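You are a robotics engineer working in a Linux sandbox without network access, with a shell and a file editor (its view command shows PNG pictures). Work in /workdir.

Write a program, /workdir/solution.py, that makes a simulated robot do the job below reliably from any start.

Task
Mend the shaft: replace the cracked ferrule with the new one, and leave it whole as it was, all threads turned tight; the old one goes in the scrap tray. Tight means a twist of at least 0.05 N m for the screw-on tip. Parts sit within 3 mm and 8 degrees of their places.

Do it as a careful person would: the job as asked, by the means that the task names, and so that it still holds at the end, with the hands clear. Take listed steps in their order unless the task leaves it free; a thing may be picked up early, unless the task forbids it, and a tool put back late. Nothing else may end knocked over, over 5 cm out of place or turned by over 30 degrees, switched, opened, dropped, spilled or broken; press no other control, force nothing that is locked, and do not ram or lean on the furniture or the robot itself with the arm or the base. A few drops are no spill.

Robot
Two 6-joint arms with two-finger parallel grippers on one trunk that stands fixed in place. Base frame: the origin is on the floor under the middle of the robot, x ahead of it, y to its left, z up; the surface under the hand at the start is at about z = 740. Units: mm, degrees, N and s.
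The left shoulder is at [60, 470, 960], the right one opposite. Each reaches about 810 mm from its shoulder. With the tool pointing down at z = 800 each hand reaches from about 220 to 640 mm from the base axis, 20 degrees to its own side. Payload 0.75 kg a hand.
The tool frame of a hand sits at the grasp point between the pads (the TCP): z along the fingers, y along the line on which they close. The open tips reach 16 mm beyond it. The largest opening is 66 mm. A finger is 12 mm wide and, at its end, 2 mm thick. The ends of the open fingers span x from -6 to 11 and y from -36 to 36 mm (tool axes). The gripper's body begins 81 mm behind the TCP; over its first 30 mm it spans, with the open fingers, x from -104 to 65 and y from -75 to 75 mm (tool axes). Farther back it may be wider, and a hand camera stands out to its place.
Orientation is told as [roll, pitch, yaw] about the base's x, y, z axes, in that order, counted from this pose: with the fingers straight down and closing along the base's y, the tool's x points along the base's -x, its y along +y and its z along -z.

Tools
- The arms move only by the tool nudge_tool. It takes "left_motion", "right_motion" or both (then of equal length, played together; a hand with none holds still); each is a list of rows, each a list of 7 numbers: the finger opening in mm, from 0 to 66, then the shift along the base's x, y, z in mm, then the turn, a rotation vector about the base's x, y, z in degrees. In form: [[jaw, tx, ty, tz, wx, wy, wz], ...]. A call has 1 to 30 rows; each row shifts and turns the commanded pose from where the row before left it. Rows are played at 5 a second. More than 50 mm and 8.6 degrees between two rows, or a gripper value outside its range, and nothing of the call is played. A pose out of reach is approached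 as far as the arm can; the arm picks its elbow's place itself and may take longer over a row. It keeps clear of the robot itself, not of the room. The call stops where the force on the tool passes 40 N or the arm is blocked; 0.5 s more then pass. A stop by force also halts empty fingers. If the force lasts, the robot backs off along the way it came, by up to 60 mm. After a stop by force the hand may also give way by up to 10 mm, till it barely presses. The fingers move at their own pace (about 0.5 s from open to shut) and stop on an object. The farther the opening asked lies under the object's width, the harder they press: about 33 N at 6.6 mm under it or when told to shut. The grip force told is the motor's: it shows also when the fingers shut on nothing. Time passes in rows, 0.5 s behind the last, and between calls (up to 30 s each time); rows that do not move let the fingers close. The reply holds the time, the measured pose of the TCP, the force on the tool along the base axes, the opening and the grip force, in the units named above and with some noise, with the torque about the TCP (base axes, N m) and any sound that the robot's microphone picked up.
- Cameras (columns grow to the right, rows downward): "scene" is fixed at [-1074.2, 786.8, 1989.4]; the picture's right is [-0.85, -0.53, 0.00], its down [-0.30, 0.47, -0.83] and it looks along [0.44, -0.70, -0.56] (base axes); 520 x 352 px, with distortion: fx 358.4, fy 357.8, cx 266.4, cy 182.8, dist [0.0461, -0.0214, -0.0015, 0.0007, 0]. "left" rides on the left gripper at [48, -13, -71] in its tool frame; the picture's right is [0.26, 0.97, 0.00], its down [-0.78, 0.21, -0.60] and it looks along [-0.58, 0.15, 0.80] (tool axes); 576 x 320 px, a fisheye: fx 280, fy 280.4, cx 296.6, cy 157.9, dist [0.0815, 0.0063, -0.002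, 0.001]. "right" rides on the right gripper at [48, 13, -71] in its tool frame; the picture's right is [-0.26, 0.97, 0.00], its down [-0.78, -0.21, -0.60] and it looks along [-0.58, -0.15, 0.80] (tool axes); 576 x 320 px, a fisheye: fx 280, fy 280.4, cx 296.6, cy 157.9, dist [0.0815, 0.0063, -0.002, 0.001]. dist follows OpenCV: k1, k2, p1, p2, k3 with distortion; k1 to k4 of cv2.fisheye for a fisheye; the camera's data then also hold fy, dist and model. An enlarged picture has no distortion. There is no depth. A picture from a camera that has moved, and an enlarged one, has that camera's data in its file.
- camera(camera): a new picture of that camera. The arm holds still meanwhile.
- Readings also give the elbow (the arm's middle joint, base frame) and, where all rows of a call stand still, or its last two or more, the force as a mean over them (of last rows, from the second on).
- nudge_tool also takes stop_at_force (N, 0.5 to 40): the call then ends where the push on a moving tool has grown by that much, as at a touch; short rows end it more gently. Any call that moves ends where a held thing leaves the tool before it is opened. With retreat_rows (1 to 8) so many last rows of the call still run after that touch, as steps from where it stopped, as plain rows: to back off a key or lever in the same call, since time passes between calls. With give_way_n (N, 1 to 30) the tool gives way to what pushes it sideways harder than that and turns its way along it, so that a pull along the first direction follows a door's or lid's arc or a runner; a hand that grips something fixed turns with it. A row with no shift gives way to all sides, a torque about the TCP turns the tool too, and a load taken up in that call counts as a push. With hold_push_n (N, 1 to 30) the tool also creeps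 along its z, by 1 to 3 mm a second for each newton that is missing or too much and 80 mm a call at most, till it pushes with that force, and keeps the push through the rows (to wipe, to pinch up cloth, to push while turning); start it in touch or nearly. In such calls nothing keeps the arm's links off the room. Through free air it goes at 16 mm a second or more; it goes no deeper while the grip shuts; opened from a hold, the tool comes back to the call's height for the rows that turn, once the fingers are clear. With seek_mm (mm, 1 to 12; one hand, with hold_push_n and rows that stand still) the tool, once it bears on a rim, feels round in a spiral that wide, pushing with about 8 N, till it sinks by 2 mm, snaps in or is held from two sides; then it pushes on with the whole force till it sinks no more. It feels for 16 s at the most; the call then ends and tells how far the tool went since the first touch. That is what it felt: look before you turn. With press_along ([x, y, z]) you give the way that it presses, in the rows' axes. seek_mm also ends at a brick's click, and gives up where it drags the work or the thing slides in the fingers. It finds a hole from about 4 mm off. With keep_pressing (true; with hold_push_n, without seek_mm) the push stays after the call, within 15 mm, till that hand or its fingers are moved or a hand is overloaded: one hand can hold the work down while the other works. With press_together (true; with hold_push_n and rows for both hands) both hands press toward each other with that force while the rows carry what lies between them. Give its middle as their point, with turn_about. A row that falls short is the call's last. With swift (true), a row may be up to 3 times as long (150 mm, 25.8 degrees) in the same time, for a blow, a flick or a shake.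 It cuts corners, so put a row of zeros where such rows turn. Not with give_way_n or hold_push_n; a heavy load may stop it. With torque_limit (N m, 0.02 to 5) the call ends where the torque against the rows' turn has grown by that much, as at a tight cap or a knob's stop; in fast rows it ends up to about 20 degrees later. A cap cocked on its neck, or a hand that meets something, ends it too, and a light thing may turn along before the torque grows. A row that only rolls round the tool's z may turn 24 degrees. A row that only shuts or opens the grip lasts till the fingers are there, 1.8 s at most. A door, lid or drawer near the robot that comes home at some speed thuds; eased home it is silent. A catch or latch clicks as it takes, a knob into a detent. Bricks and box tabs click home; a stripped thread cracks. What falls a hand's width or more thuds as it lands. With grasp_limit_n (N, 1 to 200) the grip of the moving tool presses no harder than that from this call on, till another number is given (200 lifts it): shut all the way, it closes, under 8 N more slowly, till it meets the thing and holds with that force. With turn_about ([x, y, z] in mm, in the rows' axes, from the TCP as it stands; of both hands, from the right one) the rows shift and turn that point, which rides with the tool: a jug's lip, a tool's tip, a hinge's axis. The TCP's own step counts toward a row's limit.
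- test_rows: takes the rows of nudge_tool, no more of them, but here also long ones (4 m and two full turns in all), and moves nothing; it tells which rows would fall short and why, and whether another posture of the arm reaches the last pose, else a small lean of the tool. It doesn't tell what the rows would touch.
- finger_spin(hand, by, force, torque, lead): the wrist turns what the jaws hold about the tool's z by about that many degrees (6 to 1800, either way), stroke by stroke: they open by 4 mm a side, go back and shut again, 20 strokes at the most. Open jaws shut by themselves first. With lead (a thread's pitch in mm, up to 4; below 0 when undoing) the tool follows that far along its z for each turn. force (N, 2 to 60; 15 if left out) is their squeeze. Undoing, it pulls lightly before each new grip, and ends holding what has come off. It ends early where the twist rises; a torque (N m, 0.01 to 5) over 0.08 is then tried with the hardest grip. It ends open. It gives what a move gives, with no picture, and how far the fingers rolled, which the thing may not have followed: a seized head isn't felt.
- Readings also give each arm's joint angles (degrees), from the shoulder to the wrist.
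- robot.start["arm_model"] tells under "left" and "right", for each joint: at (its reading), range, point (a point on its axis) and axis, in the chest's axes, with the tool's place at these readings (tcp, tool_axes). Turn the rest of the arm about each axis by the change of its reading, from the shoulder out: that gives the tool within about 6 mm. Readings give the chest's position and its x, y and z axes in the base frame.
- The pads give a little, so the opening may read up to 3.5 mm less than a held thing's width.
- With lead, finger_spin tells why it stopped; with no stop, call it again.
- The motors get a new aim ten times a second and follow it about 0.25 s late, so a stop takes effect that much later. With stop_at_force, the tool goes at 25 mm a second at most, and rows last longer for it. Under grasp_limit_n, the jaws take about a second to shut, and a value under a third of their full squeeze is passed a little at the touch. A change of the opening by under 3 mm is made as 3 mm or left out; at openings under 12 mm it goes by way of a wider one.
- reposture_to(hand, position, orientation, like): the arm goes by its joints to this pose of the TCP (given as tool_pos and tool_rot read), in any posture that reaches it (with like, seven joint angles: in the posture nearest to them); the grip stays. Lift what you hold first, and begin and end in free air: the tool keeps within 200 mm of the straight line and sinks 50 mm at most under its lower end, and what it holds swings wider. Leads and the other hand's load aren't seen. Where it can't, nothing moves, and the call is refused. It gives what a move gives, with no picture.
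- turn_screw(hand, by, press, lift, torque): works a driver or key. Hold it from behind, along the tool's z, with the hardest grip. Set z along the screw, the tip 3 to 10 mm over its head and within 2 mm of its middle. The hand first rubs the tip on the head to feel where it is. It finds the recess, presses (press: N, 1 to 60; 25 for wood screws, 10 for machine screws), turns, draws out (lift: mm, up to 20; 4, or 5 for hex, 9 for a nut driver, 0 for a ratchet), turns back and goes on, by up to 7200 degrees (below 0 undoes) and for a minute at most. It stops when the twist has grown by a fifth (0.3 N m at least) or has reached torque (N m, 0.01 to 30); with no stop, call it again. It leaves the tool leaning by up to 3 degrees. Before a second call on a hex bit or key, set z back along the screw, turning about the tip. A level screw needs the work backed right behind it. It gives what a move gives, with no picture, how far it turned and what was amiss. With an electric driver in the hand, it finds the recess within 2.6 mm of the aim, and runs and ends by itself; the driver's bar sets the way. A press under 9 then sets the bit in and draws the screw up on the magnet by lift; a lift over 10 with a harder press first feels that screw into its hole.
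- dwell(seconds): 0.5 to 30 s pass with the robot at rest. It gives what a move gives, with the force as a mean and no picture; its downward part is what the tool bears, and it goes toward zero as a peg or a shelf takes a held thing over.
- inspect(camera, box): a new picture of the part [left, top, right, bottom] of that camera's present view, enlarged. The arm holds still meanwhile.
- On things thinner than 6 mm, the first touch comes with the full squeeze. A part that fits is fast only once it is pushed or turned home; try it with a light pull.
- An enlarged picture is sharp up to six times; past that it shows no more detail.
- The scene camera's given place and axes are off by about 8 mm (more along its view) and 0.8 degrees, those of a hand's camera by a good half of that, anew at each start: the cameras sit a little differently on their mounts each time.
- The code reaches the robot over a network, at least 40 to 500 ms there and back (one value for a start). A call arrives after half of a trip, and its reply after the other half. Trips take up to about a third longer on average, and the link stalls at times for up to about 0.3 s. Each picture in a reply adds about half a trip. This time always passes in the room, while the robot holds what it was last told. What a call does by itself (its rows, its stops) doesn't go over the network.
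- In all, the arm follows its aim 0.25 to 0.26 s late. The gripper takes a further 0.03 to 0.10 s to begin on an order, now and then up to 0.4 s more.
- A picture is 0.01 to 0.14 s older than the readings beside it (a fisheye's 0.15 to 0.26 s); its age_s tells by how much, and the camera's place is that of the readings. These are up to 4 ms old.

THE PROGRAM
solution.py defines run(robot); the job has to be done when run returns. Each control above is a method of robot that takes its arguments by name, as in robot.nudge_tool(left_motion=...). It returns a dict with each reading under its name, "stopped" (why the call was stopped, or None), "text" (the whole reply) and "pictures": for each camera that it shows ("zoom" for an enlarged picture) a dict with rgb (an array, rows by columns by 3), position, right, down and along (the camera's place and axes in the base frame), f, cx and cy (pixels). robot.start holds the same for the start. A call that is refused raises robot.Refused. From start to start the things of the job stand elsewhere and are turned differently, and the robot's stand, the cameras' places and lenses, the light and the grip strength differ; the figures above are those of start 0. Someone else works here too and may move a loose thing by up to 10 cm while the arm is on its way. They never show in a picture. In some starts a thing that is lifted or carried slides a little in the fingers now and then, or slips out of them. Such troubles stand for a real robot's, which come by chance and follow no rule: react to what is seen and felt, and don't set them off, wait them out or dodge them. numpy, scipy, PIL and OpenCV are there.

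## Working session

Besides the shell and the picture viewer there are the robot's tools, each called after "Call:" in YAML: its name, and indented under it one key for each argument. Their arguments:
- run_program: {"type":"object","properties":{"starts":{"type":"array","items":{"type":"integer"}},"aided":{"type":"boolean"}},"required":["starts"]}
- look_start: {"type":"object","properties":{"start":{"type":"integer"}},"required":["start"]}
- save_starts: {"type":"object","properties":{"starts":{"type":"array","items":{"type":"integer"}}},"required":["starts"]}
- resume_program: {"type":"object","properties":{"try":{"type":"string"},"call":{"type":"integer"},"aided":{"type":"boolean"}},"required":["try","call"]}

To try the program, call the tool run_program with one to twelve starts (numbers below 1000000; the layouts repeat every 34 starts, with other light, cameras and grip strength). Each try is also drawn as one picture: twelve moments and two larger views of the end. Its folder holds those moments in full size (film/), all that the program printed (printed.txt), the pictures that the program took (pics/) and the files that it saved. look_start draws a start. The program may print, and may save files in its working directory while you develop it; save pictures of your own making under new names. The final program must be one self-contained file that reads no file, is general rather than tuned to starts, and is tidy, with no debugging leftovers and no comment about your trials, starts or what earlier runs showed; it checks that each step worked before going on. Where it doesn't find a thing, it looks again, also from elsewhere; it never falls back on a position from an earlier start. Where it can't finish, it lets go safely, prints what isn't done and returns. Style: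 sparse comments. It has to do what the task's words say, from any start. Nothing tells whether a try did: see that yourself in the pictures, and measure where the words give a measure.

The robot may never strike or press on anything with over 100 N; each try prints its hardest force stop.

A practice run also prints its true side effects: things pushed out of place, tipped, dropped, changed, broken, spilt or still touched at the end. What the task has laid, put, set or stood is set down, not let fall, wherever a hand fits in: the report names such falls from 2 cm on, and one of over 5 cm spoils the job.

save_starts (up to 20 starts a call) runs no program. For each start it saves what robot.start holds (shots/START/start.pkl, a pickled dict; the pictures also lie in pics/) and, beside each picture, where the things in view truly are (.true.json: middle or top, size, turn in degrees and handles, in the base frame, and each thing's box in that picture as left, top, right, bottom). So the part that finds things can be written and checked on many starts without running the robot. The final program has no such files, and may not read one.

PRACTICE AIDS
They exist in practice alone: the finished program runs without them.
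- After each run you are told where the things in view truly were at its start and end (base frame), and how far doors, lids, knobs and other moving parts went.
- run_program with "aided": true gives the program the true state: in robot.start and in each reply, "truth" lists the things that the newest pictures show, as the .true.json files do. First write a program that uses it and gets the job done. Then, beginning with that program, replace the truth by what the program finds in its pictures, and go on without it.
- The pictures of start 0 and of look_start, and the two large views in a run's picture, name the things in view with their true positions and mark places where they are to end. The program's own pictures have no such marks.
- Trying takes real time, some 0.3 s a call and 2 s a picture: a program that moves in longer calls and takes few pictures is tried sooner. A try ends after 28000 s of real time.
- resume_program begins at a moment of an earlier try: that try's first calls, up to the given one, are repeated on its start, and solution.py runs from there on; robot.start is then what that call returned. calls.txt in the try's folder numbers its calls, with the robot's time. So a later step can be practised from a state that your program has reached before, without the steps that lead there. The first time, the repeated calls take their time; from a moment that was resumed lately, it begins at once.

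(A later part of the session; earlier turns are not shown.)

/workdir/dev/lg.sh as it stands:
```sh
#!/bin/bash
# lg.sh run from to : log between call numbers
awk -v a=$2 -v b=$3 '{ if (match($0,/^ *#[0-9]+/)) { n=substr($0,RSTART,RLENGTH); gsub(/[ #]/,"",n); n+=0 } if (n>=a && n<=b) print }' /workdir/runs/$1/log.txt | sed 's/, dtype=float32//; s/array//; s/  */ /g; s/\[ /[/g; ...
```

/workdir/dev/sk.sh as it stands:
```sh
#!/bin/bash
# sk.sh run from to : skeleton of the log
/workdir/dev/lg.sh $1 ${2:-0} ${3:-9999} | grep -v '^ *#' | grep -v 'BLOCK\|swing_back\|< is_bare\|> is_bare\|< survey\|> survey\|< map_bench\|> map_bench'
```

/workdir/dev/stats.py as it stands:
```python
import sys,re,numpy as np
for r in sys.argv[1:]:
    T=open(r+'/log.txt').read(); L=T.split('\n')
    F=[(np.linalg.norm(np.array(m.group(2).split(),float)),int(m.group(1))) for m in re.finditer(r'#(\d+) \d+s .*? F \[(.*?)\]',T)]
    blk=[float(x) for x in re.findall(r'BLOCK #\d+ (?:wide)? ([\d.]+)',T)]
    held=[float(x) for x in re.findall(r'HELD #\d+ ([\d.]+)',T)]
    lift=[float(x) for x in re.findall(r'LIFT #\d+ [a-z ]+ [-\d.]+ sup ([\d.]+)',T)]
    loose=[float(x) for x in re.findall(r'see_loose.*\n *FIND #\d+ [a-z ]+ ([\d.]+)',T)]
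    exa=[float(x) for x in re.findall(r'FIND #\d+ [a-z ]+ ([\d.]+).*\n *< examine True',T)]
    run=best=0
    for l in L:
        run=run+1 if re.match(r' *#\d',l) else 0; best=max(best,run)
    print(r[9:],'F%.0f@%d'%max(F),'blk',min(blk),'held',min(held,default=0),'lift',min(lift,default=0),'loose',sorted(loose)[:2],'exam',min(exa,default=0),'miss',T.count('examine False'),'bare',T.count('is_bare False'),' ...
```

Call:
run_program:
  starts: [3,14,21,7,19,33]
  aided: true

```text
start 3: the program ran to its end; ended at 947 s after 509 calls; force stops 0; side effects: none; picture: runs/033_start3/film.png
truly, at the start (base frame, mm): new ferrule middle [479.0, 174.0, 759.0], turned 56.0 degrees; brass collar middle [428.0, 5.0, 844.0], turned -90.0 degrees; screw-on tip middle [428.0, 5.0, 854.0], turned -90.0 degrees; cracked ferrule middle [428.0, 5.0, 830.0], turned -90.0 degrees; scrap top [342.0, -86.0, 744.0], turned -87.0 degrees; scrap tray middle [342.0, -86.0, 752.0], turned -87.0 degrees; tip parts board middle [497.0, 112.0, 747.0], turned -128.0 degrees; green tip tin middle [388.0, 400.0, 749.0], turned -90.0 degrees; ferrule leaflet middle [727.0, -15.0, 873.0], turned -85.0 degrees
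truly, at the end (base frame, mm): new ferrule middle [428.0, 5.0, 830.0], turned 40.0 degrees; brass collar middle [461.0, -12.0, 744.0], turned -108.0 degrees; screw-on tip middle [339.0, 67.0, 746.0], turned 161.0 degrees; cracked ferrule middle [347.0, -92.0, 754.0], turned 134.0 degrees; scrap top [342.0, -87.0, 744.0], turned -87.0 degrees; green tip tin middle [388.0, 400.0, 749.0], turned -90.0 degrees; card box right front ear middle [311.0, 502.0, 741.0], turned to -0.0 degrees (shut 90.0, open 0.0); card box right side middle [402.0, 502.0, 741.0], turned to 0.0 degrees (shut 90.0, open 0.0); card box wall top middle [288.0, 610.0, 741.0], turned to -0.0 degrees (shut 90.0, open 0.0); card box front wall middle [313.0, 610.0, 741.0], turned to -0.0 degrees (shut 90.0, open 0.0); card box inner wall middle [264.0, 610.0, 741.0], turned to 0.0 degrees (shut 90.0, open 0.0); card box right back ear middle [489.0, 502.0, 741.0], turned to 0.0 degrees (shut 90.0, open 0.0); card box middle [402.0, 610.0, 741.0], turned -90.0 degrees; card box back wall middle [490.0, 610.0, 741.0], turned to -0.0 degrees (shut 90.0, open 0.0); card box right lid wing middle [575.0, 512.0, 741.0], turned to 0.0 degrees (shut 90.0, open 0.0); card box left side middle [402.0, 718.0, 741.0], turned to 0.0 degrees (shut 90.0, open 0.0)
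truly, parts that move: card box right front ear turns from 90 (shut) to 0 (open) degrees: -0 at the start, -0 to -0 on the way, -0 at the end; card box right side turns from 90 (shut) to 0 (open) degrees: 0 at the start, 0 to 0 on the way, 0 at the end; card box right back ear turns from 90 (shut) to 0 (open) degrees: 0 at the start, 0 to 0 on the way, 0 at the end; card box right lid wing turns from 90 (shut) to 0 (open) degrees: 0 at the start, 0 to 0 on the way, 0 at the end; card box back wall turns from 90 (shut) to 0 (open) degrees: -0 at the start, -0 to -0 on the way, -0 at the end; card box lid turns from 90 (shut) to 0 (open) degrees: -0 at the start, -0 to -0 on the way, -0 at the end; card box lid flap turns from 90 (shut) to 0 (open) degrees: 0 at the start, 0 to 0 on the way, 0 at the end; card box inner wall turns from 90 (shut) to 0 (open) degrees: 0 at the start, 0 to 0 on the way, 0 at the end
#178 trouble: the left arm stopped: stopped in row 5 (left hand): the held thing left the tool; the commanded pose is now the measured one
#201 trouble: the tip slipped out of the fingers
#286 trouble: the cracked ferrule slipped out of the fingers
#435 trouble: the collar slipped out of the fingers
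#465 trouble: no hand can get at the collar
#475 trouble: no hand can get at the collar
#486 trouble: no hand can get at the collar
#496 trouble: no hand can get at the collar
#507 trouble: no hand can get at the collar
Stopped: no hand can get at the collar. Not done: fit the collar, screw the tip on tight, check the scrap tray.
calls 509 sim 947.4 cpu 36

start 14: the program ran to its end; ended at 1179 s after 596 calls; force stops 0; side effects: none; picture: runs/033_start14/film.png
truly, at the start (base frame, mm): new ferrule middle [308.0, 164.0, 759.0], turned 66.0 degrees; brass collar middle [428.0, -45.0, 844.0], turned -90.0 degrees; screw-on tip middle [428.0, -45.0, 854.0], turned -90.0 degrees; cracked ferrule middle [428.0, -45.0, 830.0], turned -90.0 degrees; scrap top [345.0, -153.0, 744.0], turned -121.0 degrees; tip parts board middle [315.0, 111.0, 747.0], turned -62.0 degrees; scrap tray middle [345.0, -153.0, 752.0], turned -121.0 degrees; ferrule leaflet middle [600.0, 81.0, 873.0], turned -92.0 degrees; green tip tin middle [388.0, 350.0, 749.0], turned -90.0 degrees; card box right front ear middle [311.0, 452.0, 741.0], turned to -0.0 degrees (shut 90.0, open 0.0); card box right side middle [401.0, 452.0, 741.0], turned to 0.0 degrees (shut 90.0, open 0.0)
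truly, at the end (base frame, mm): new ferrule middle [428.0, -45.0, 830.0], turned 16.0 degrees; brass collar middle [428.0, -45.0, 844.0], turned 131.0 degrees; screw-on tip middle [493.0, -2.0, 746.0], turned -104.0 degrees; cracked ferrule middle [351.0, -154.0, 754.0], turned -178.0 degrees; scrap top [348.0, -156.0, 744.0], turned -120.0 degrees; card box right front ear middle [311.0, 452.0, 741.0], turned to -0.0 degrees (shut 90.0, open 0.0); green tip tin middle [388.0, 350.0, 749.0], turned -90.0 degrees; card box inner wall middle [264.0, 560.0, 741.0], turned to 0.0 degrees (shut 90.0, open 0.0); card box wall top middle [288.0, 560.0, 741.0], turned to -0.0 degrees (shut 90.0, open 0.0); card box right side middle [401.0, 452.0, 741.0], turned to 0.0 degrees (shut 90.0, open 0.0); card box front wall middle [313.0, 560.0, 741.0], turned to -0.0 degrees (shut 90.0, open 0.0); card box middle [401.0, 560.0, 741.0], turned -90.0 degrees; card box right back ear middle [489.0, 452.0, 741.0], turned to 0.0 degrees (shut 90.0, open 0.0); scrap tray middle [348.0, -156.0, 752.0], turned -120.0 degrees; card box back wall middle [490.0, 560.0, 741.0], turned to -0.0 degrees (shut 90.0, open 0.0); card box left side middle [401.0, 668.0, 741.0], turned to 0.0 degrees (shut 90.0, open 0.0)
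truly, parts that move: card box right front ear turns from 90 (shut) to 0 (open) degrees: -0 at the start, -0 to -0 on the way, -0 at the end; card box right side turns from 90 (shut) to 0 (open) degrees: 0 at the start, 0 to 0 on the way, 0 at the end; card box right back ear turns from 90 (shut) to 0 (open) degrees: 0 at the start, 0 to 0 on the way, 0 at the end; card box wall top turns from 90 (shut) to 0 (open) degrees: -0 at the start, -0 to -0 on the way, -0 at the end; card box inner wall turns from 90 (shut) to 0 (open) degrees: 0 at the start, 0 to 0 on the way, 0 at the end; card box front wall turns from 90 (shut) to 0 (open) degrees: -0 at the start, -0 to -0 on the way, -0 at the end; card box left front ear turns from 90 (shut) to 0 (open) degrees: -0 at the start, -0 to -0 on the way, -0 at the end; card box back wall turns from 90 (shut) to 0 (open) degrees: -0 at the start, -0 to -0 on the way, -0 at the end
#148 trouble: the tip slipped out of the fingers
#187 trouble: the collar slipped out of the fingers
#543 trouble: no hand can get at the tip
#553 trouble: no hand can get at the tip
#563 trouble: no hand can get at the tip
#574 trouble: no hand can get at the tip
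#584 trouble: no hand can get at the tip
#594 trouble: no hand can get at the tip
Stopped: no hand can get at the tip. Not done: screw the tip on tight, check the scrap tray.
calls 596 sim 1178.8 cpu 59

start 21: the program ran to its end; ended at 1167 s after 674 calls; force stops 0; side effects: none; picture: runs/033_start21/film.png
truly, at the start (base frame, mm): new ferrule middle [369.0, 180.0, 759.0], turned -143.0 degrees; brass collar middle [378.0, 5.0, 844.0], turned -90.0 degrees; screw-on tip middle [378.0, 5.0, 854.0], turned -90.0 degrees; cracked ferrule middle [378.0, 5.0, 830.0], turned -90.0 degrees; scrap top [390.0, -142.0, 744.0], turned -77.0 degrees; tip parts board middle [384.0, 189.0, 747.0], turned -124.0 degrees; scrap tray middle [390.0, -142.0, 752.0], turned -77.0 degrees; green tip tin middle [338.0, 400.0, 749.0], turned -90.0 degrees; ferrule leaflet middle [643.0, 32.0, 873.0], turned -79.0 degrees; card box right side middle [352.0, 502.0, 741.0], turned to 0.0 degrees (shut 90.0, open 0.0); card box right back ear middle [439.0, 502.0, 741.0], turned to 0.0 degrees (shut 90.0, open 0.0); card box right front ear middle [261.0, 502.0, 741.0], turned to -0.0 degrees (shut 90.0, open 0.0)
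truly, at the end (base frame, mm): new ferrule middle [470.0, -7.0, 747.0], turned -98.0 degrees; brass collar middle [376.0, 104.0, 746.0], turned 136.0 degrees; screw-on tip middle [268.0, 4.0, 746.0], turned -45.0 degrees; cracked ferrule middle [394.0, -147.0, 754.0], turned -106.0 degrees; scrap top [390.0, -143.0, 744.0], turned -77.0 degrees; green tip tin middle [338.0, 400.0, 749.0], turned -90.0 degrees; card box right side middle [352.0, 502.0, 741.0], turned to 0.0 degrees (shut 90.0, open 0.0); card box right back ear middle [439.0, 502.0, 741.0], turned to 0.0 degrees (shut 90.0, open 0.0); card box front wall middle [263.0, 610.0, 741.0], turned to -0.0 degrees (shut 90.0, open 0.0); card box middle [352.0, 610.0, 741.0], turned -90.0 degrees; tip parts board middle [384.0, 189.0, 747.0], turned -124.0 degrees; card box back wall middle [440.0, 610.0, 741.0], turned to -0.0 degrees (shut 90.0, open 0.0); card box right lid wing middle [525.0, 512.0, 741.0], turned to 0.0 degrees (shut 90.0, open 0.0); scrap tray middle [390.0, -143.0, 752.0], turned -77.0 degrees; tip press leaflet middle [698.0, -503.0, 1253.0], turned -90.0 degrees
truly, parts that move: card box right side turns from 90 (shut) to 0 (open) degrees: 0 at the start, 0 to 0 on the way, 0 at the end; card box right back ear turns from 90 (shut) to 0 (open) degrees: 0 at the start, 0 to 0 on the way, 0 at the end; card box right front ear turns from 90 (shut) to 0 (open) degrees: -0 at the start, -0 to -0 on the way, -0 at the end; card box right lid wing turns from 90 (shut) to 0 (open) degrees: 0 at the start, 0 to 0 on the way, 0 at the end; card box back wall turns from 90 (shut) to 0 (open) degrees: -0 at the start, -0 to -0 on the way, -0 at the end; card box front wall turns from 90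 (shut) to 0 (open) degrees: -0 at the start, -0 to -0 on the way, -0 at the end; card box wall top turns from 90 (shut) to 0 (open) degrees: -0 at the start, -0 to -0 on the way, -0 at the end; card box inner wall turns from 90 (shut) to 0 (open) degrees: 0 at the start, 0 to 0 on the way, 0 at the end
#182 trouble: the collar slipped out of the fingers
#224 trouble: the cracked ferrule slipped out of the fingers
#406 trouble: the cracked ferrule could not be taken up
#605 trouble: the new ferrule slipped out of the fingers
#631 trouble: no hand can get at the new ferrule
#641 trouble: no hand can get at the new ferrule
#651 trouble: no hand can get at the new ferrule
#661 trouble: no hand can get at the new ferrule
#672 trouble: no hand can get at the new ferrule
Stopped: no hand can get at the new ferrule. Not done: fit the new ferrule, fit the collar, screw the tip on tight, check the scrap tray.
calls 674 sim 1167.0 cpu 56

start 7: the program ran to its end; ended at 942 s after 602 calls; force stops 0; side effects: none; picture: runs/033_start7/film.png
truly, at the start (base frame, mm): screw-on tip middle [428.0, 155.0, 854.0], turned -90.0 degrees; cracked ferrule middle [428.0, 155.0, 830.0], turned -90.0 degrees; scrap top [483.0, -3.0, 744.0], turned -108.0 degrees; scrap tray middle [483.0, -3.0, 752.0], turned -108.0 degrees; tip parts board middle [462.0, 321.0, 747.0], turned -77.0 degrees
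truly, at the end (base frame, mm): new ferrule middle [428.0, 155.0, 830.0], turned -75.0 degrees; brass collar middle [428.0, 155.0, 844.0], turned -145.0 degrees; screw-on tip middle [428.0, 155.0, 854.0], turned -136.0 degrees; cracked ferrule middle [485.0, -8.0, 754.0], turned -148.0 degrees; scrap top [483.0, -3.0, 744.0], turned -108.0 degrees; green tip tin middle [388.0, 550.0, 749.0], turned -90.0 degrees; tip parts board middle [462.0, 321.0, 747.0], turned -77.0 degrees; card box right side middle [401.0, 652.0, 741.0], turned to 0.0 degrees (shut 90.0, open 0.0)
truly, parts that move: card box right back ear turns from 90 (shut) to 0 (open) degrees: 0 at the start, 0 to 0 on the way, 0 at the end; card box right side turns from 90 (shut) to 0 (open) degrees: 0 at the start, 0 to 0 on the way, 0 at the end; card box right lid wing turns from 90 (shut) to 0 (open) degrees: 0 at the start, 0 to 0 on the way, 0 at the end; card box right front ear turns from 90 (shut) to 0 (open) degrees: -0 at the start, -0 to -0 on the way, -0 at the end; card box back wall turns from 90 (shut) to 0 (open) degrees: -0 at the start, -0 to -0 on the way, -0 at the end; card box lid turns from 90 (shut) to 0 (open) degrees: -0 at the start, -0 to -0 on the way, -0 at the end; card box lid flap turns from 90 (shut) to 0 (open) degrees: 0 at the start, 0 to 0 on the way, 0 at the end; card box front wall turns from 90 (shut) to 0 (open) degrees: -0 at the start, -0 to -0 on the way, -0 at the end
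#127 trouble: the collar slipped out of the fingers
#255 trouble: the collar slipped out of the fingers
#332 trouble: the tip slipped out of the fingers
#407 trouble: the tip is no longer where it was
The shaft is mended and the cracked ferrule is in the scrap tray.
calls 602 sim 942.1 cpu 45

start 19: the program ran to its end; ended at 521 s after 309 calls; force stops 0; side effects: none; picture: runs/033_start19/film.png
truly, at the start (base frame, mm): new ferrule middle [306.0, 59.0, 750.0], turned -54.0 degrees; brass collar middle [478.0, 105.0, 844.0], turned -90.0 degrees; screw-on tip middle [478.0, 105.0, 854.0], turned -90.0 degrees; cracked ferrule middle [478.0, 105.0, 830.0], turned -90.0 degrees; scrap top [559.0, 50.0, 744.0], turned -93.0 degrees; tip parts board middle [443.0, 244.0, 747.0], turned -80.0 degrees; green tip tin middle [438.0, 500.0, 749.0], turned -90.0 degrees; scrap tray middle [559.0, 50.0, 752.0], turned -93.0 degrees
truly, at the end (base frame, mm): new ferrule middle [478.0, 105.0, 830.0], turned 25.0 degrees; brass collar middle [514.0, 113.0, 744.0], turned 117.0 degrees; screw-on tip middle [418.0, 135.0, 746.0], turned 139.0 degrees; cracked ferrule middle [567.0, 43.0, 754.0], turned -104.0 degrees; scrap top [559.0, 50.0, 744.0], turned -93.0 degrees; green tip tin middle [438.0, 500.0, 749.0], turned -90.0 degrees; card box right front ear middle [361.0, 602.0, 741.0], turned to -0.0 degrees (shut 90.0, open 0.0); tip parts board middle [443.0, 244.0, 747.0], turned -80.0 degrees; card box right side middle [452.0, 602.0, 741.0], turned to 0.0 degrees (shut 90.0, open 0.0); card box inner wall middle [314.0, 710.0, 741.0], turned to 0.0 degrees (shut 90.0, open 0.0); card box wall top middle [338.0, 710.0, 741.0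], turned to -0.0 degrees (shut 90.0, open 0.0); card box front wall middle [363.0, 710.0, 741.0], turned to -0.0 degrees (shut 90.0, open 0.0); card box right back ear middle [539.0, 602.0, 741.0], turned to 0.0 degrees (shut 90.0, open 0.0)
truly, parts that move: card box right back ear turns from 90 (shut) to 0 (open) degrees: 0 at the start, 0 to 0 on the way, 0 at the end; card box right side turns from 90 (shut) to 0 (open) degrees: 0 at the start, 0 to 0 on the way, 0 at the end; card box right front ear turns from 90 (shut) to 0 (open) degrees: -0 at the start, -0 to -0 on the way, -0 at the end; card box right lid wing turns from 90 (shut) to 0 (open) degrees: 0 at the start, 0 to 0 on the way, 0 at the end; card box back wall turns from 90 (shut) to 0 (open) degrees: -0 at the start, -0 to -0 on the way, -0 at the end; card box front wall turns from 90 (shut) to 0 (open) degrees: -0 at the start, -0 to -0 on the way, -0 at the end; card box inner wall turns from 90 (shut) to 0 (open) degrees: 0 at the start, 0 to 0 on the way, 0 at the end; card box wall top turns from 90 (shut) to 0 (open) degrees: -0 at the start, -0 to -0 on the way, -0 at the end
#110 trouble: the tip slipped out of the fingers
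#152 trouble: the collar slipped out of the fingers
#246 trouble: the new ferrule slipped out of the fingers
#256 trouble: no hand can get at the collar
#266 trouble: no hand can get at the collar
#276 trouble: no hand can get at the collar
#286 trouble: no hand can get at the collar
#297 trouble: no hand can get at the collar
#307 trouble: no hand can get at the collar
Stopped: no hand can get at the collar. Not done: fit the collar, screw the tip on tight, check the scrap tray.
calls 309 sim 520.9 cpu 30

start 33: the program ran to its end; ended at 655 s after 375 calls; force stops 0; side effects: none; picture: runs/033_start33/film.png
truly, at the start (base frame, mm): new ferrule middle [432.0, 77.0, 759.0], turned -54.0 degrees; screw-on tip middle [428.0, -45.0, 854.0], turned -90.0 degrees; cracked ferrule middle [428.0, -45.0, 830.0], turned -90.0 degrees; scrap top [338.0, -47.0, 744.0], turned -165.0 degrees; tip parts board middle [388.0, 127.0, 747.0], turned -96.0 degrees; scrap tray middle [338.0, -47.0, 752.0], turned -165.0 degrees; green tip tin middle [388.0, 350.0, 749.0], turned -90.0 degrees; ferrule leaflet middle [701.0, -12.0, 873.0], turned -83.0 degrees; card box right front ear middle [311.0, 452.0, 741.0], turned to -0.0 degrees (shut 90.0, open 0.0); card box right side middle [401.0, 452.0, 741.0], turned to 0.0 degrees (shut 90.0, open 0.0)
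truly, at the end (base frame, mm): new ferrule middle [428.0, -45.0, 830.0], turned -70.0 degrees; brass collar middle [428.0, -45.0, 844.0], turned -90.0 degrees; screw-on tip middle [473.0, -34.0, 746.0], turned -110.0 degrees; cracked ferrule middle [338.0, -45.0, 754.0], turned -70.0 degrees; scrap top [338.0, -47.0, 744.0], turned -165.0 degrees; card box right front ear middle [311.0, 452.0, 741.0], turned to -0.0 degrees (shut 90.0, open 0.0); green tip tin middle [388.0, 350.0, 749.0], turned -90.0 degrees; card box right side middle [401.0, 452.0, 741.0], turned to 0.0 degrees (shut 90.0, open 0.0); card box inner wall middle [264.0, 560.0, 741.0], turned to 0.0 degrees (shut 90.0, open 0.0); card box wall top middle [288.0, 560.0, 741.0], turned to -0.0 degrees (shut 90.0, open 0.0); card box front wall middle [313.0, 560.0, 741.0], turned to -0.0 degrees (shut 90.0, open 0.0); card box middle [402.0, 560.0, 741.0], turned -90.0 degrees; card box right back ear middle [489.0, 452.0, 741.0], turned to 0.0 degrees (shut 90.0, open 0.0); card box left front ear middle [311.0, 668.0, 741.0], turned to -0.0 degrees (shut 90.0, open 0.0); card box back wall middle [490.0, 560.0, 741.0], turned to -0.0 degrees (shut 90.0, open 0.0); card box left side middle [402.0, 668.0, 741.0], turned to 0.0 degrees (shut 90.0, open 0.0)
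truly, parts that move: card box right front ear turns from 90 (shut) to 0 (open) degrees: -0 at the start, -0 to -0 on the way, -0 at the end; card box right side turns from 90 (shut) to 0 (open) degrees: 0 at the start, 0 to 0 on the way, 0 at the end; card box right back ear turns from 90 (shut) to 0 (open) degrees: 0 at the start, 0 to 0 on the way, 0 at the end; card box wall top turns from 90 (shut) to 0 (open) degrees: -0 at the start, -0 to -0 on the way, -0 at the end; card box inner wall turns from 90 (shut) to 0 (open) degrees: 0 at the start, 0 to 0 on the way, 0 at the end; card box front wall turns from 90 (shut) to 0 (open) degrees: -0 at the start, -0 to -0 on the way, -0 at the end; card box left front ear turns from 90 (shut) to 0 (open) degrees: -0 at the start, -0 to -0 on the way, -0 at the end; card box back wall turns from 90 (shut) to 0 (open) degrees: -0 at the start, -0 to -0 on the way, -0 at the end
#152 trouble: the tip slipped out of the fingers
#323 trouble: no hand can get at the tip
#333 trouble: no hand can get at the tip
#343 trouble: no hand can get at the tip
#353 trouble: no hand can get at the tip
#363 trouble: no hand can get at the tip
#373 trouble: no hand can get at the tip
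Stopped: no hand can get at the tip. Not done: screw the tip on tight, check the scrap tray.
calls 375 sim 655.1 cpu 29
```

```bash
cd /workdir && python3 dev/stats.py runs/033_* | cut -c1-200; for r in 3:460 14:540 21:628 19:250 33:318; do dev/sk.sh 033_start${r%:*} ${r#*:} $((${r#*:}+8)) | grep "FIND" | tail -1| cut -c1-130; grep MAP runs/033_start${r%:*}/log.txt | tail -1 | sed 's/  */ /g' | cut -c1-150; done; dev/sk.sh 033_start21 224 440 | grep "FIND\|HOLD\|> pick\|> set_down\|< lower\|TROUBLE\|> park\|> scrap\|> fetch" | sed 's/cracked ferrule/cf/' | cut -c1-110 | head -44; dev/lg.sh 033_start3 176 181 | cut -c1-190
```

```text
start14 F28@389 blk 0.18 held 0.74 lift 0.78 loose [0.87, 0.88] exam 0.81 miss 41 bare 0 run 14 low ['0.3', '17.8', '-0.2'] chk ['0.2', '-0.2']
start19 F7@211 blk 0.7 held 0.74 lift 0.63 loose [0.92, 0.94] exam 0.86 miss 3 bare 0 run 9 low ['-0.1'] chk ['0.2', '0.1']
start21 F13@348 blk 0.77 held 0.48 lift 0.83 loose [0.64, 0.67] exam 0.74 miss 0 bare 0 run 10 low ['-0.7', '0.2', '0.6', '0.7', '0.9', '0.6', '0.5', '-0.2', '-1.2'] chk []
start3 F10@485 blk 0.74 held 0.59 lift 0.71 loose [0.77, 0.86] exam 0.78 miss 4 bare 0 run 12 low ['1.9', '-0.3', '0.6'] chk ['4.2', '4.2', '0.1']
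start33 F9@278 blk 0.75 held 0.7 lift 0.77 loose [0.82, 0.91] exam 0.83 miss 0 bare 0 run 8 low ['0.6', '0.4', '4.9'] chk ['0.3', '-0.2']
start7 F10@227 blk 0.73 held 0.72 lift 0.86 loose [0.0, 0.84] exam 0.82 miss 9 bare 0 run 9 low ['-0.0', '1.7', '6.3', '-0.2', '-0.8', '-0.8', '-1.7'] chk ['0.3', '-0.3', '0.1']
 FIND #465 collar 0.79 [449.63 -19.94 744.24] tilt 0.0 col1 cr0 ERR [-0.64 -0.27 0.24] tilt 0 yaw -108.0
 MAP tray (array([ 333.5, -100.5]), 'ERR [ 0.53 -3.19 -12. ] tilt 0 yaw -87.0', -90) [619.38 -27.21]
 FIND #543 tip 0.93 [500.77 -14.73 745.04] tilt 0.0 col1 cr0 ERR [-0.77 0.14 -0.96] tilt 0 yaw -104.0
 MAP tray (array([ 356. , -166.5]), 'ERR [ 1.85 -0.03 -12. ] tilt 0 yaw -121.0', 60) [512.98 73.52]
 FIND #631 new ferrule 0.74 [478.56 8.31 747.72] tilt 90.0 col1 cr0 ERR [-0.08 -0.52 0.72] tilt 90 yaw -98.0
 MAP tray (array([ 402.5, -130.5]), 'ERR [ 2. -2.25 -12. ] tilt 0 yaw -77.0', -75) [556.52 32.16]
 FIND #256 collar 0.89 [511.19 108.17 743.48] tilt 0.0 col1 cr0 ERR [-0.62 0.21 -0.52] tilt 0 yaw 117.0
 MAP tray (array([561.5, 40.5]), 'ERR [ 4.93 -4.3 -12. ] tilt 0 yaw -93.0', 82) [671.35 83.79]
 FIND #323 tip 0.98 [475.03 -44.66 746.05] tilt 0.0 col1 cr0 ERR [0.44 0.93 0.05] tilt 0 yaw -110.0
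 MAP tray (array([339.5, -55.5]), 'ERR [ 0.11 0.83 -12. ] tilt 0 yaw -165.0', 15) [607.61 -38.88]
 TROUBLE the cf slipped out of the fingers
 FIND #251 cf 0.84 [269.69 -75.89 748.29] tilt 90.0 col1 cr1 ERR [-0.08 0.14 1.29] tilt 90 yaw -53.0
> scrap cf
 FIND #267 cf 0.75 [269.94 -76.29 747.65] tilt 90.0 col1 cr1 ERR [0.16 -0.26 0.65] tilt 90 yaw -53.0
 > fetch cf [401. -130.5 744.] ..
 FIND #268 cf 0.76 [269.91 -76.25 747.64] tilt 90.0 col1 cr1 ERR [0.13 -0.22 0.64] tilt 90 yaw -53.0
 > park cf
 > pick cf [270.94 -75.44 761.42]
 FIND #271 cf 0.75 [270.2 -76.37 747.07] tilt 90.0 col1 cr1 ERR [0.42 -0.34 0.07] tilt 90 yaw -53.0
 FIND #273 cf 0.85 [270.12 -75.94 745.88] tilt 90.0 col0 cr1 ERR [0.34 0.09 -1.12] tilt 90 yaw -53.0
 HOLD [2.79 0. 13.26] -70.04
 > set_down [299.7 89.98 759.34] [302. 90. 740.]
 < lower 0.2
 FIND #298 cf 0.83 [303.49 88.65 747.54] tilt 90.0 col1 cr1 ERR [-0.05 0.21 1.54] tilt 90 yaw 90.0
 > park cf
 > pick cf [305.96 88.69 760.03]
 FIND #301 cf 0.72 [303.16 88.51 747.47] tilt 90.0 col1 cr1 ERR [-0.38 0.07 1.47] tilt 90 yaw 90.0
 FIND #303 cf 0.77 [303.08 88.38 747.2] tilt 90.0 col0 cr1 ERR [-0.46 -0.07 1.2] tilt 90 yaw 90.0
 HOLD [3.93 -0. 12.08] 95.17
 > set_down [304.77 89.99 758.89] [302. 90. 740.]
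 < lower 0.69
 FIND #326 cf 0.79 [302.98 89.76 747.59] tilt 90.0 col1 cr1 ERR [-0.54 0.31 1.59] tilt 90 yaw 89.0
 > park cf
 > pick cf [307.89 89.76 759.43]
 FIND #329 cf 0.87 [302.03 89.78 750.12] tilt 90.0 col1 cr1 ERR [-1.5 0.33 4.12] tilt 90 yaw 89.0
 FIND #331 cf 0.67 [302.59 89.57 747.92] tilt 90.0 col1 cr1 ERR [-0.93 0.12 1.92] tilt 90 yaw 89.0
 HOLD [3.17 -0. 11.29] 84.8
 > set_down [306.27 89.96 757.83] [302. 90. 740.]
 < lower 0.77
 FIND #353 cf 0.79 [302.37 90.12 747.54] tilt 90.0 col1 cr1 ERR [-0.16 0.69 1.54] tilt 90 yaw 89.0
 > park cf
 > pick cf [307.27 90.15 759.39]
 FIND #356 cf 0.88 [301.2 90.25 749.52] tilt 90.0 col1 cr1 ERR [-1.33 0.81 3.52] tilt 90 yaw 89.0
 FIND #358 cf 0.69 [302.17 89.96 747.59] tilt 90.0 col1 cr1 ERR [-0.36 0.53 1.59] tilt 90 yaw 89.0
 HOLD [2.99 -0. 11.09] 84.77
 > set_down [306.95 89.98 757.41] [302. 90. 740.]
 < lower 0.92
 FIND #380 cf 0.77 [303.09 88.78 747.29] tilt 90.0 col1 cr1 ERR [-0.45 0.33 1.29] tilt 90 yaw 90.0
 > park cf
 > pick cf [308. 88.82 759.13]
 FIND #383 cf 0.86 [302.16 88.51 749.56] tilt 90.0 col1 cr1 ERR [-1.37 0.06 3.56] tilt 90 yaw 90.0
 FIND #385 cf 0.72 [302.94 88.44 747.72] tilt 90.0 col1 cr1 ERR [-0.6 -0.01 1.72] tilt 90 yaw 90.0
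 HOLD [3.47 -0. 11.55] 85.21
 > set_down [307.43 89.95 757.67] [302. 90. 740.]
 #176 374s l [3.35 -0.11 121.88] y7 l17.4 F [4.6 -6.1 -0.1] M [0.06, 0.04, 0.04] g 11.5 19.0 
 #177 376s l [3.12 0.08 121.95] y8 l17.3 F [3.2 -4.1 -4.6] M [-0.16, -0.09, 0.02] g 11.5 19.6 
 #178 378s l [3.2 -0.51 128.2] y7 l17.8 F [0.5 0.5 -0.5] M [-0.06, -0.05, -0.03] g 0.0 26.0 stopped in row 5 (left hand): the held thing left the tool; the commanded pose is now the measured
 TROUBLE the left arm stopped: stopped in row 5 (left hand): the held thing left the tool; the commanded pose is now the measured one
> recover tip
 #179 379s l [3.31 -0.39 128.63] y7 l17.8 F [-0.93 1.32 -0.2] M [-0.04, -0.02, 0.02] g 23.0 0.0 
 #180 380s l [2.31 0.21 148.95] y7 l17.4 F [0.2 -0.5 -3.2] M [-0.07, -0.11, -0.01] g 23.0 0.1 
 #181 381s l [3.04 -0.36 148.33] y7 l17.5 F [1.1 -2.6 0.1] M [0.0, 0.03, -0.01] g 23.0 0.1 
 > check_shaft tip
```

```bash
cd /workdir && wc -l src/*.py && cat src/10_math.py src/35_plan.py
```

```text
  121 src/10_math.py
  227 src/20_vision.py
  119 src/25_bench.py
   99 src/27_parts.py
  256 src/30_arm.py
  150 src/35_plan.py
  658 src/40_job.py
 1630 total
"""Replace the cracked ferrule of a cue shaft that stands in a clamp block.

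All poses are 4x4 matrices in mm; angles are in degrees. The arms read some
millimetres and degrees off, so each hand is calibrated on its own fingertips
and on the clamp block, and every grip and fit is steered by its camera.
"""
from contextlib import suppress
from itertools import cycle

import cv2
import numpy as np
from scipy.optimize import least_squares
from scipy.spatial.transform import Rotation

TABLE = 740.0
RADIUS = 6.5
DOME_HEIGHT, TIP_SEAM = 1.5, 1.0
FINGERTIP = 16.0
BLOCK = (47.6, 74.1, 26.5)
TRAY = (110.0, 90.0, 24.0)
TRAY_FLOOR = 4.0
STUD_TOP = 114.0
PITCH = 0.8
LEAFLET_WIDTH = 420.0
DECK_FRONT, DECK_TOP = 160.0, 915.0
BENCH_DEPTH = 270.0  # the free room behind the clamp block

# Hues, as redness and blueness against the green mat.
MAT, STEEL, WHITE, WOOD = (-0.04, -0.03), (0.15, 0.17), (0.18, 0.12), (0.27, -0.08)
BRASS, BLUE = (0.22, -0.28), (-0.22, 0.41)

UP = np.array([0.0, 0.0, 1.0])
DOWNWARD = np.diag([-1.0, 1.0, -1.0])


class Trouble(Exception):
    """A step that could not be done."""


# ---------------------------------------------------------------- geometry

def norm(v):
    return float(np.linalg.norm(v))


def unit(v):
    return v / np.maximum(np.linalg.norm(v, axis=-1, keepdims=True), 1e-9)


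def wrap(angle):
    return (angle + 180.0) % 360.0 - 180.0


def bearing(v):
    return float(np.degrees(np.arctan2(v[1], v[0])))


def turn(vector):
    return cv2.Rodrigues(np.radians(np.asarray(vector, float)))[0]


def turn_vector(matrix):
    return np.degrees(cv2.Rodrigues(np.ascontiguousarray(matrix))[0].ravel())


def frame(position=(0, 0, 0), axes=None):
    pose = np.eye(4)
    pose[:3, 3] = position
    if axes is not None:
        pose[:3, :3] = axes
    return pose


def twist(x):
    return frame(x[:3], turn(x[3:6]))


def untwist(pose):
    return np.r_[pose[:3, 3], turn_vector(pose[:3, :3])]


def inverse(pose):
    return frame(-pose[:3, :3].T @ pose[:3, 3], pose[:3, :3].T)


def carry(pose, points):
    return np.asarray(points, float) @ pose[:3, :3].T + pose[:3, 3]


def raised(pose, height):
    return frame((0, 0, height)) @ pose


def blend(a, b, share):
    swing = turn_vector(b[:3, :3] @ a[:3, :3].T)
    return frame(a[:3, 3] + share * (b[:3, 3] - a[:3, 3]), turn(share * swing) @ a[:3, :3])


def attitude(yaw, lean):
    """Tool axes with the fingers leaning from straight down toward the bearing yaw."""
    return turn((0, 0, yaw)) @ turn((0, -lean, 0)) @ DOWNWARD


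def height_of(tool):
    """The fingertips' height over the table."""
    return float(carry(tool, (0, 0, FINGERTIP))[2] - TABLE)


def yaw_of(tool):
    return wrap(bearing(tool[:, 1]) - 90)


def lean_of(held):
    """The lean of the tool at which a thing with this pose in it stands upright."""
    return float(np.degrees(np.arctan2(-held[0, 2], -held[2, 2])))


def tilt_of(pose):
    return float(np.degrees(np.arccos(np.clip(pose[2, 2], -1, 1))))


# ---------------------------------------------------------------- planning

CRUISE = 155.0
GRIP_OPENING = 26.0
LEANS = (-35, 45)
YAWS = range(-180, 180, 15)
FINGER_BOXES = [(-1.2 - 0.36 * d, 8.7 + 0.23 * d, 14.8 + 0.42 * d, 16 - d, 22 - d) for d in range(6, 50, 6)]
BODY_BOXES = [(-25, 30, 39, -81, -32), (-22, 22, 76, -110, -81), (-112, -20, 24, -140, -94),
              (20, 70, 28, -95, -62), (-35, 35, 35, -230, -105)]
HAND_LOW = np.array([(x, -y, z) for x, _, y, z, _ in FINGER_BOXES + BODY_BOXES])
HAND_HIGH = np.array([(x, y, z) for _, x, y, _, z in FINGER_BOXES + BODY_BOXES])
HAND_CORNERS = np.array([np.where(pick, HAND_LOW, HAND_HIGH) for pick in np.ndindex(2, 2, 2)])


def aloft(tool):
    return raised(tool, max(0.0, CRUISE - height_of(tool)))


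def backed(tool, height):
    """Raised, and drawn back as far as keeps the place in the camera's view."""
    lean = lean_of(inverse(tool))
    way = attitude(yaw_of(tool), lean - np.clip(lean, -20, 12))[:, 2]
    return frame(way * height / way[2]) @ tool


def rim(size):
    corners = np.array([(1, 1, 2), (1, -1, 2), (-1, -1, 2), (-1, 1, 2)]) * size / 2
    return np.vstack([np.linspace(a, b, 14, endpoint=False) for a, b in zip(corners, np.roll(corners, 1, 0))])


def beyond(pose, size, points):
    """How far points lie outside a rectangle, seen from above."""
    return (abs(carry(inverse(pose), points)[..., :2]) - np.divide(size[:2], 2)).max(-1)


def cheapest(options):
    return min(options, key=lambda option: option[0], default=(np.inf, None))


def grip_pose(part, yaw, lean):
    """The tool's pose with the part between the ends of the pads."""
    standing = part.pose[2, 2] > 0.5
    across = np.interp(abs(lean), (0, 20), (0.8, 3.7)) if part.domed and standing else 3.7
    pose = frame(part.pose[:3, 3], attitude(yaw, lean)) @ frame((-across, 0, 2 - FINGERTIP))
    lowest = carry(pose, [(-1.2, 0, FINGERTIP), (8.6, 0, FINGERTIP)])[:, 2].min()
    return raised(pose, TABLE + part.foot() + (max(2.6, part.half - 3) if standing else 2.3) - lowest)


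def stance_for(arm, tip):
    """The least lean at which the hand swings round the tip with a bent elbow; the swing's first and last yaw."""
    for elbow in (47, 37, 30):
        for lean in (0, 18, 24, 30):
            half = 60 if lean else 120
            yaws = arm.outward(tip.pose[:3, 3]) + np.linspace(-half, half, 5)
            tools = [grip_pose(tip, yaw, lean) for yaw in yaws]
            postures = [arm.joints_for(tool, 2) for tool in tools + [aloft(tool) for tool in tools]]
            if all(joints is not None for joints in postures) and np.min(postures[:5], 0)[2] > elbow:
                return lean, yaws[0], yaws[-1]
    raise Trouble("the shaft is out of reach")


class Bench:
    """What stands on the bench, and the grips and placings that keep clear of it."""

    def __init__(self, parts):
        self.parts = parts
        self.block = self.tray = self.leaflet = self.room = self.mat = None

    def seat(self, part):
        return frame(carry(self.block, UP * (part.seat + part.half)))

    def in_tray(self, part):
        return self.tray is not None and beyond(self.tray, TRAY, part.pose[:3, 3]) < -3 and part.foot() < 10

    def is_shaft(self, point):
        return norm(point[:2] - self.block[:2, 3]) < 4

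    def obstacles(self, part, point):
        points = [carry(self.block, rim(BLOCK))]
        if not self.is_shaft(point):
            points += [carry(self.block, arc(UP * z, RADIUS + 1, 0, 180, 5)[:, :3]) for z in range(30, 127, 8)]
        if self.tray is not None:
            points.append(carry(self.tray, rim(TRAY)))
        points += [other.outline(other.pose) for other in self.parts
                   if other is not part and other.pose is not None and not other.mounted]
        return np.vstack(points)

    def clearance(self, points):
        """How far each point is from the robot's deck, the wall and the leaflet, which leans back from its foot."""
        x, _, z = np.moveaxis(points, -1, 0)
        room = np.minimum(self.block[0, 3] + BENCH_DEPTH - x, np.maximum(x - DECK_FRONT, z - DECK_TOP))
        if self.leaflet is None:
            return room
        x, y, z = np.moveaxis(carry(inverse(self.leaflet[0]), points), -1, 0)
        return np.minimum(room, np.maximum(0.59 * z - 0.81 * x - 6, abs(y) - self.leaflet[1]))

    def strain(self, arm, tool, obstacles):
        """The cost of a tool pose: high near obstacles and joint limits, infinite where it cannot be."""
        joints = arm.joints_for(tool, 3)
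        if joints is None or arm.joints_for(aloft(tool), 2) is None:
            return np.inf
        local = carry(inverse(tool), obstacles)[:, None]
        gap = np.linalg.norm(local - np.clip(local, HAND_LOW, HAND_HIGH), axis=2).min()
        corners = carry(tool, HAND_CORNERS)
        gap = min(gap, self.clearance(corners).min(), 2 * (corners[:, -len(BODY_BOXES):, 2].min() - TABLE))
        spare = np.minimum(joints - JOINT_LOW, JOINT_HIGH - joints)
        return 100 / gap + ((10, 10, 90, 10, 10, 10) / spare).sum() + abs(joints[5]) / 100 if gap > 1 else np.inf

    def placing(self, arm, part, held, point):
        """The best way, as (cost, tool pose), to set a held part down at a point, upright if it can be."""
        obstacles, options = self.obstacles(part, point), []
        for quarter in (0, 1, -1, 2):
            wanted = wrap(lean_of(held) + 90 * quarter)
            wrong = abs(quarter) if part.domed else quarter % 2
            lean = wanted if self.is_shaft(point) else np.clip(wanted, *LEANS)
            if abs(wanted - lean) > 16 or self.is_shaft(point) and (wrong or not -8 < lean < 36):
                continue
            for yaw in YAWS:
                axes = attitude(yaw, lean)
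                tool = frame(point + UP * part.depth(axes @ held[:3, :3]) - axes @ held[:3, 3], axes)
                options.append((self.strain(arm, tool, obstacles) + 100 * wrong + abs(wanted - lean), tool))
        return cheapest(options)

    def grip(self, arm, part, point, liked=10):
        """The best grip, as (cost, tool pose), that lets the part be set down at the point."""
        obstacles, options = self.obstacles(part, part.pose[:3, 3]), []
        along = bearing(part.pose[:, 2])
        groups = [YAWS] if abs(part.pose[2, 2]) > 0.5 else [[along], [along + 180]]
        for lean in {liked, *range(0 if part.pose[2, 2] > 0.5 else LEANS[0], LEANS[1] + 1, 5)}:
            for yaws in groups:
                tools = [grip_pose(part, yaw, lean) for yaw in yaws]
                cost, tool = cheapest([(self.strain(arm, tool, obstacles), tool) for tool in tools])
                if cost < np.inf:
                    cost += self.placing(arm, part, inverse(tool) @ part.pose, point)[0]
                    options.append((cost + abs(lean - liked) * (0.3 if part.domed else 0.1), tool))
        return cheapest(options)

    def spots(self, arms):
        """Bare places on the mat within these arms' reach, the best first."""
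        score = np.minimum(self.room, 40) - 0.1 * abs(np.linalg.norm(GRID - self.block[:2, 3], axis=2) - 110)
        score[self.room < 20] = -np.inf
        score += 0.3 * np.minimum(self.clearance(plane(0)), 70)
        for arm in arms:
            score -= 0.2 * np.maximum(abs(np.linalg.norm(GRID - arm.shoulder[:2], axis=2) - 440) - 80, 0)
        for part in self.parts:
            if part.pose is not None:
                score[np.linalg.norm(GRID - part.pose[:2, 3], axis=2) < 55] = -np.inf
        return [np.r_[GRID[cell], TABLE] for value, cell in peaks(score, 6, 30) if value > -np.inf]
```

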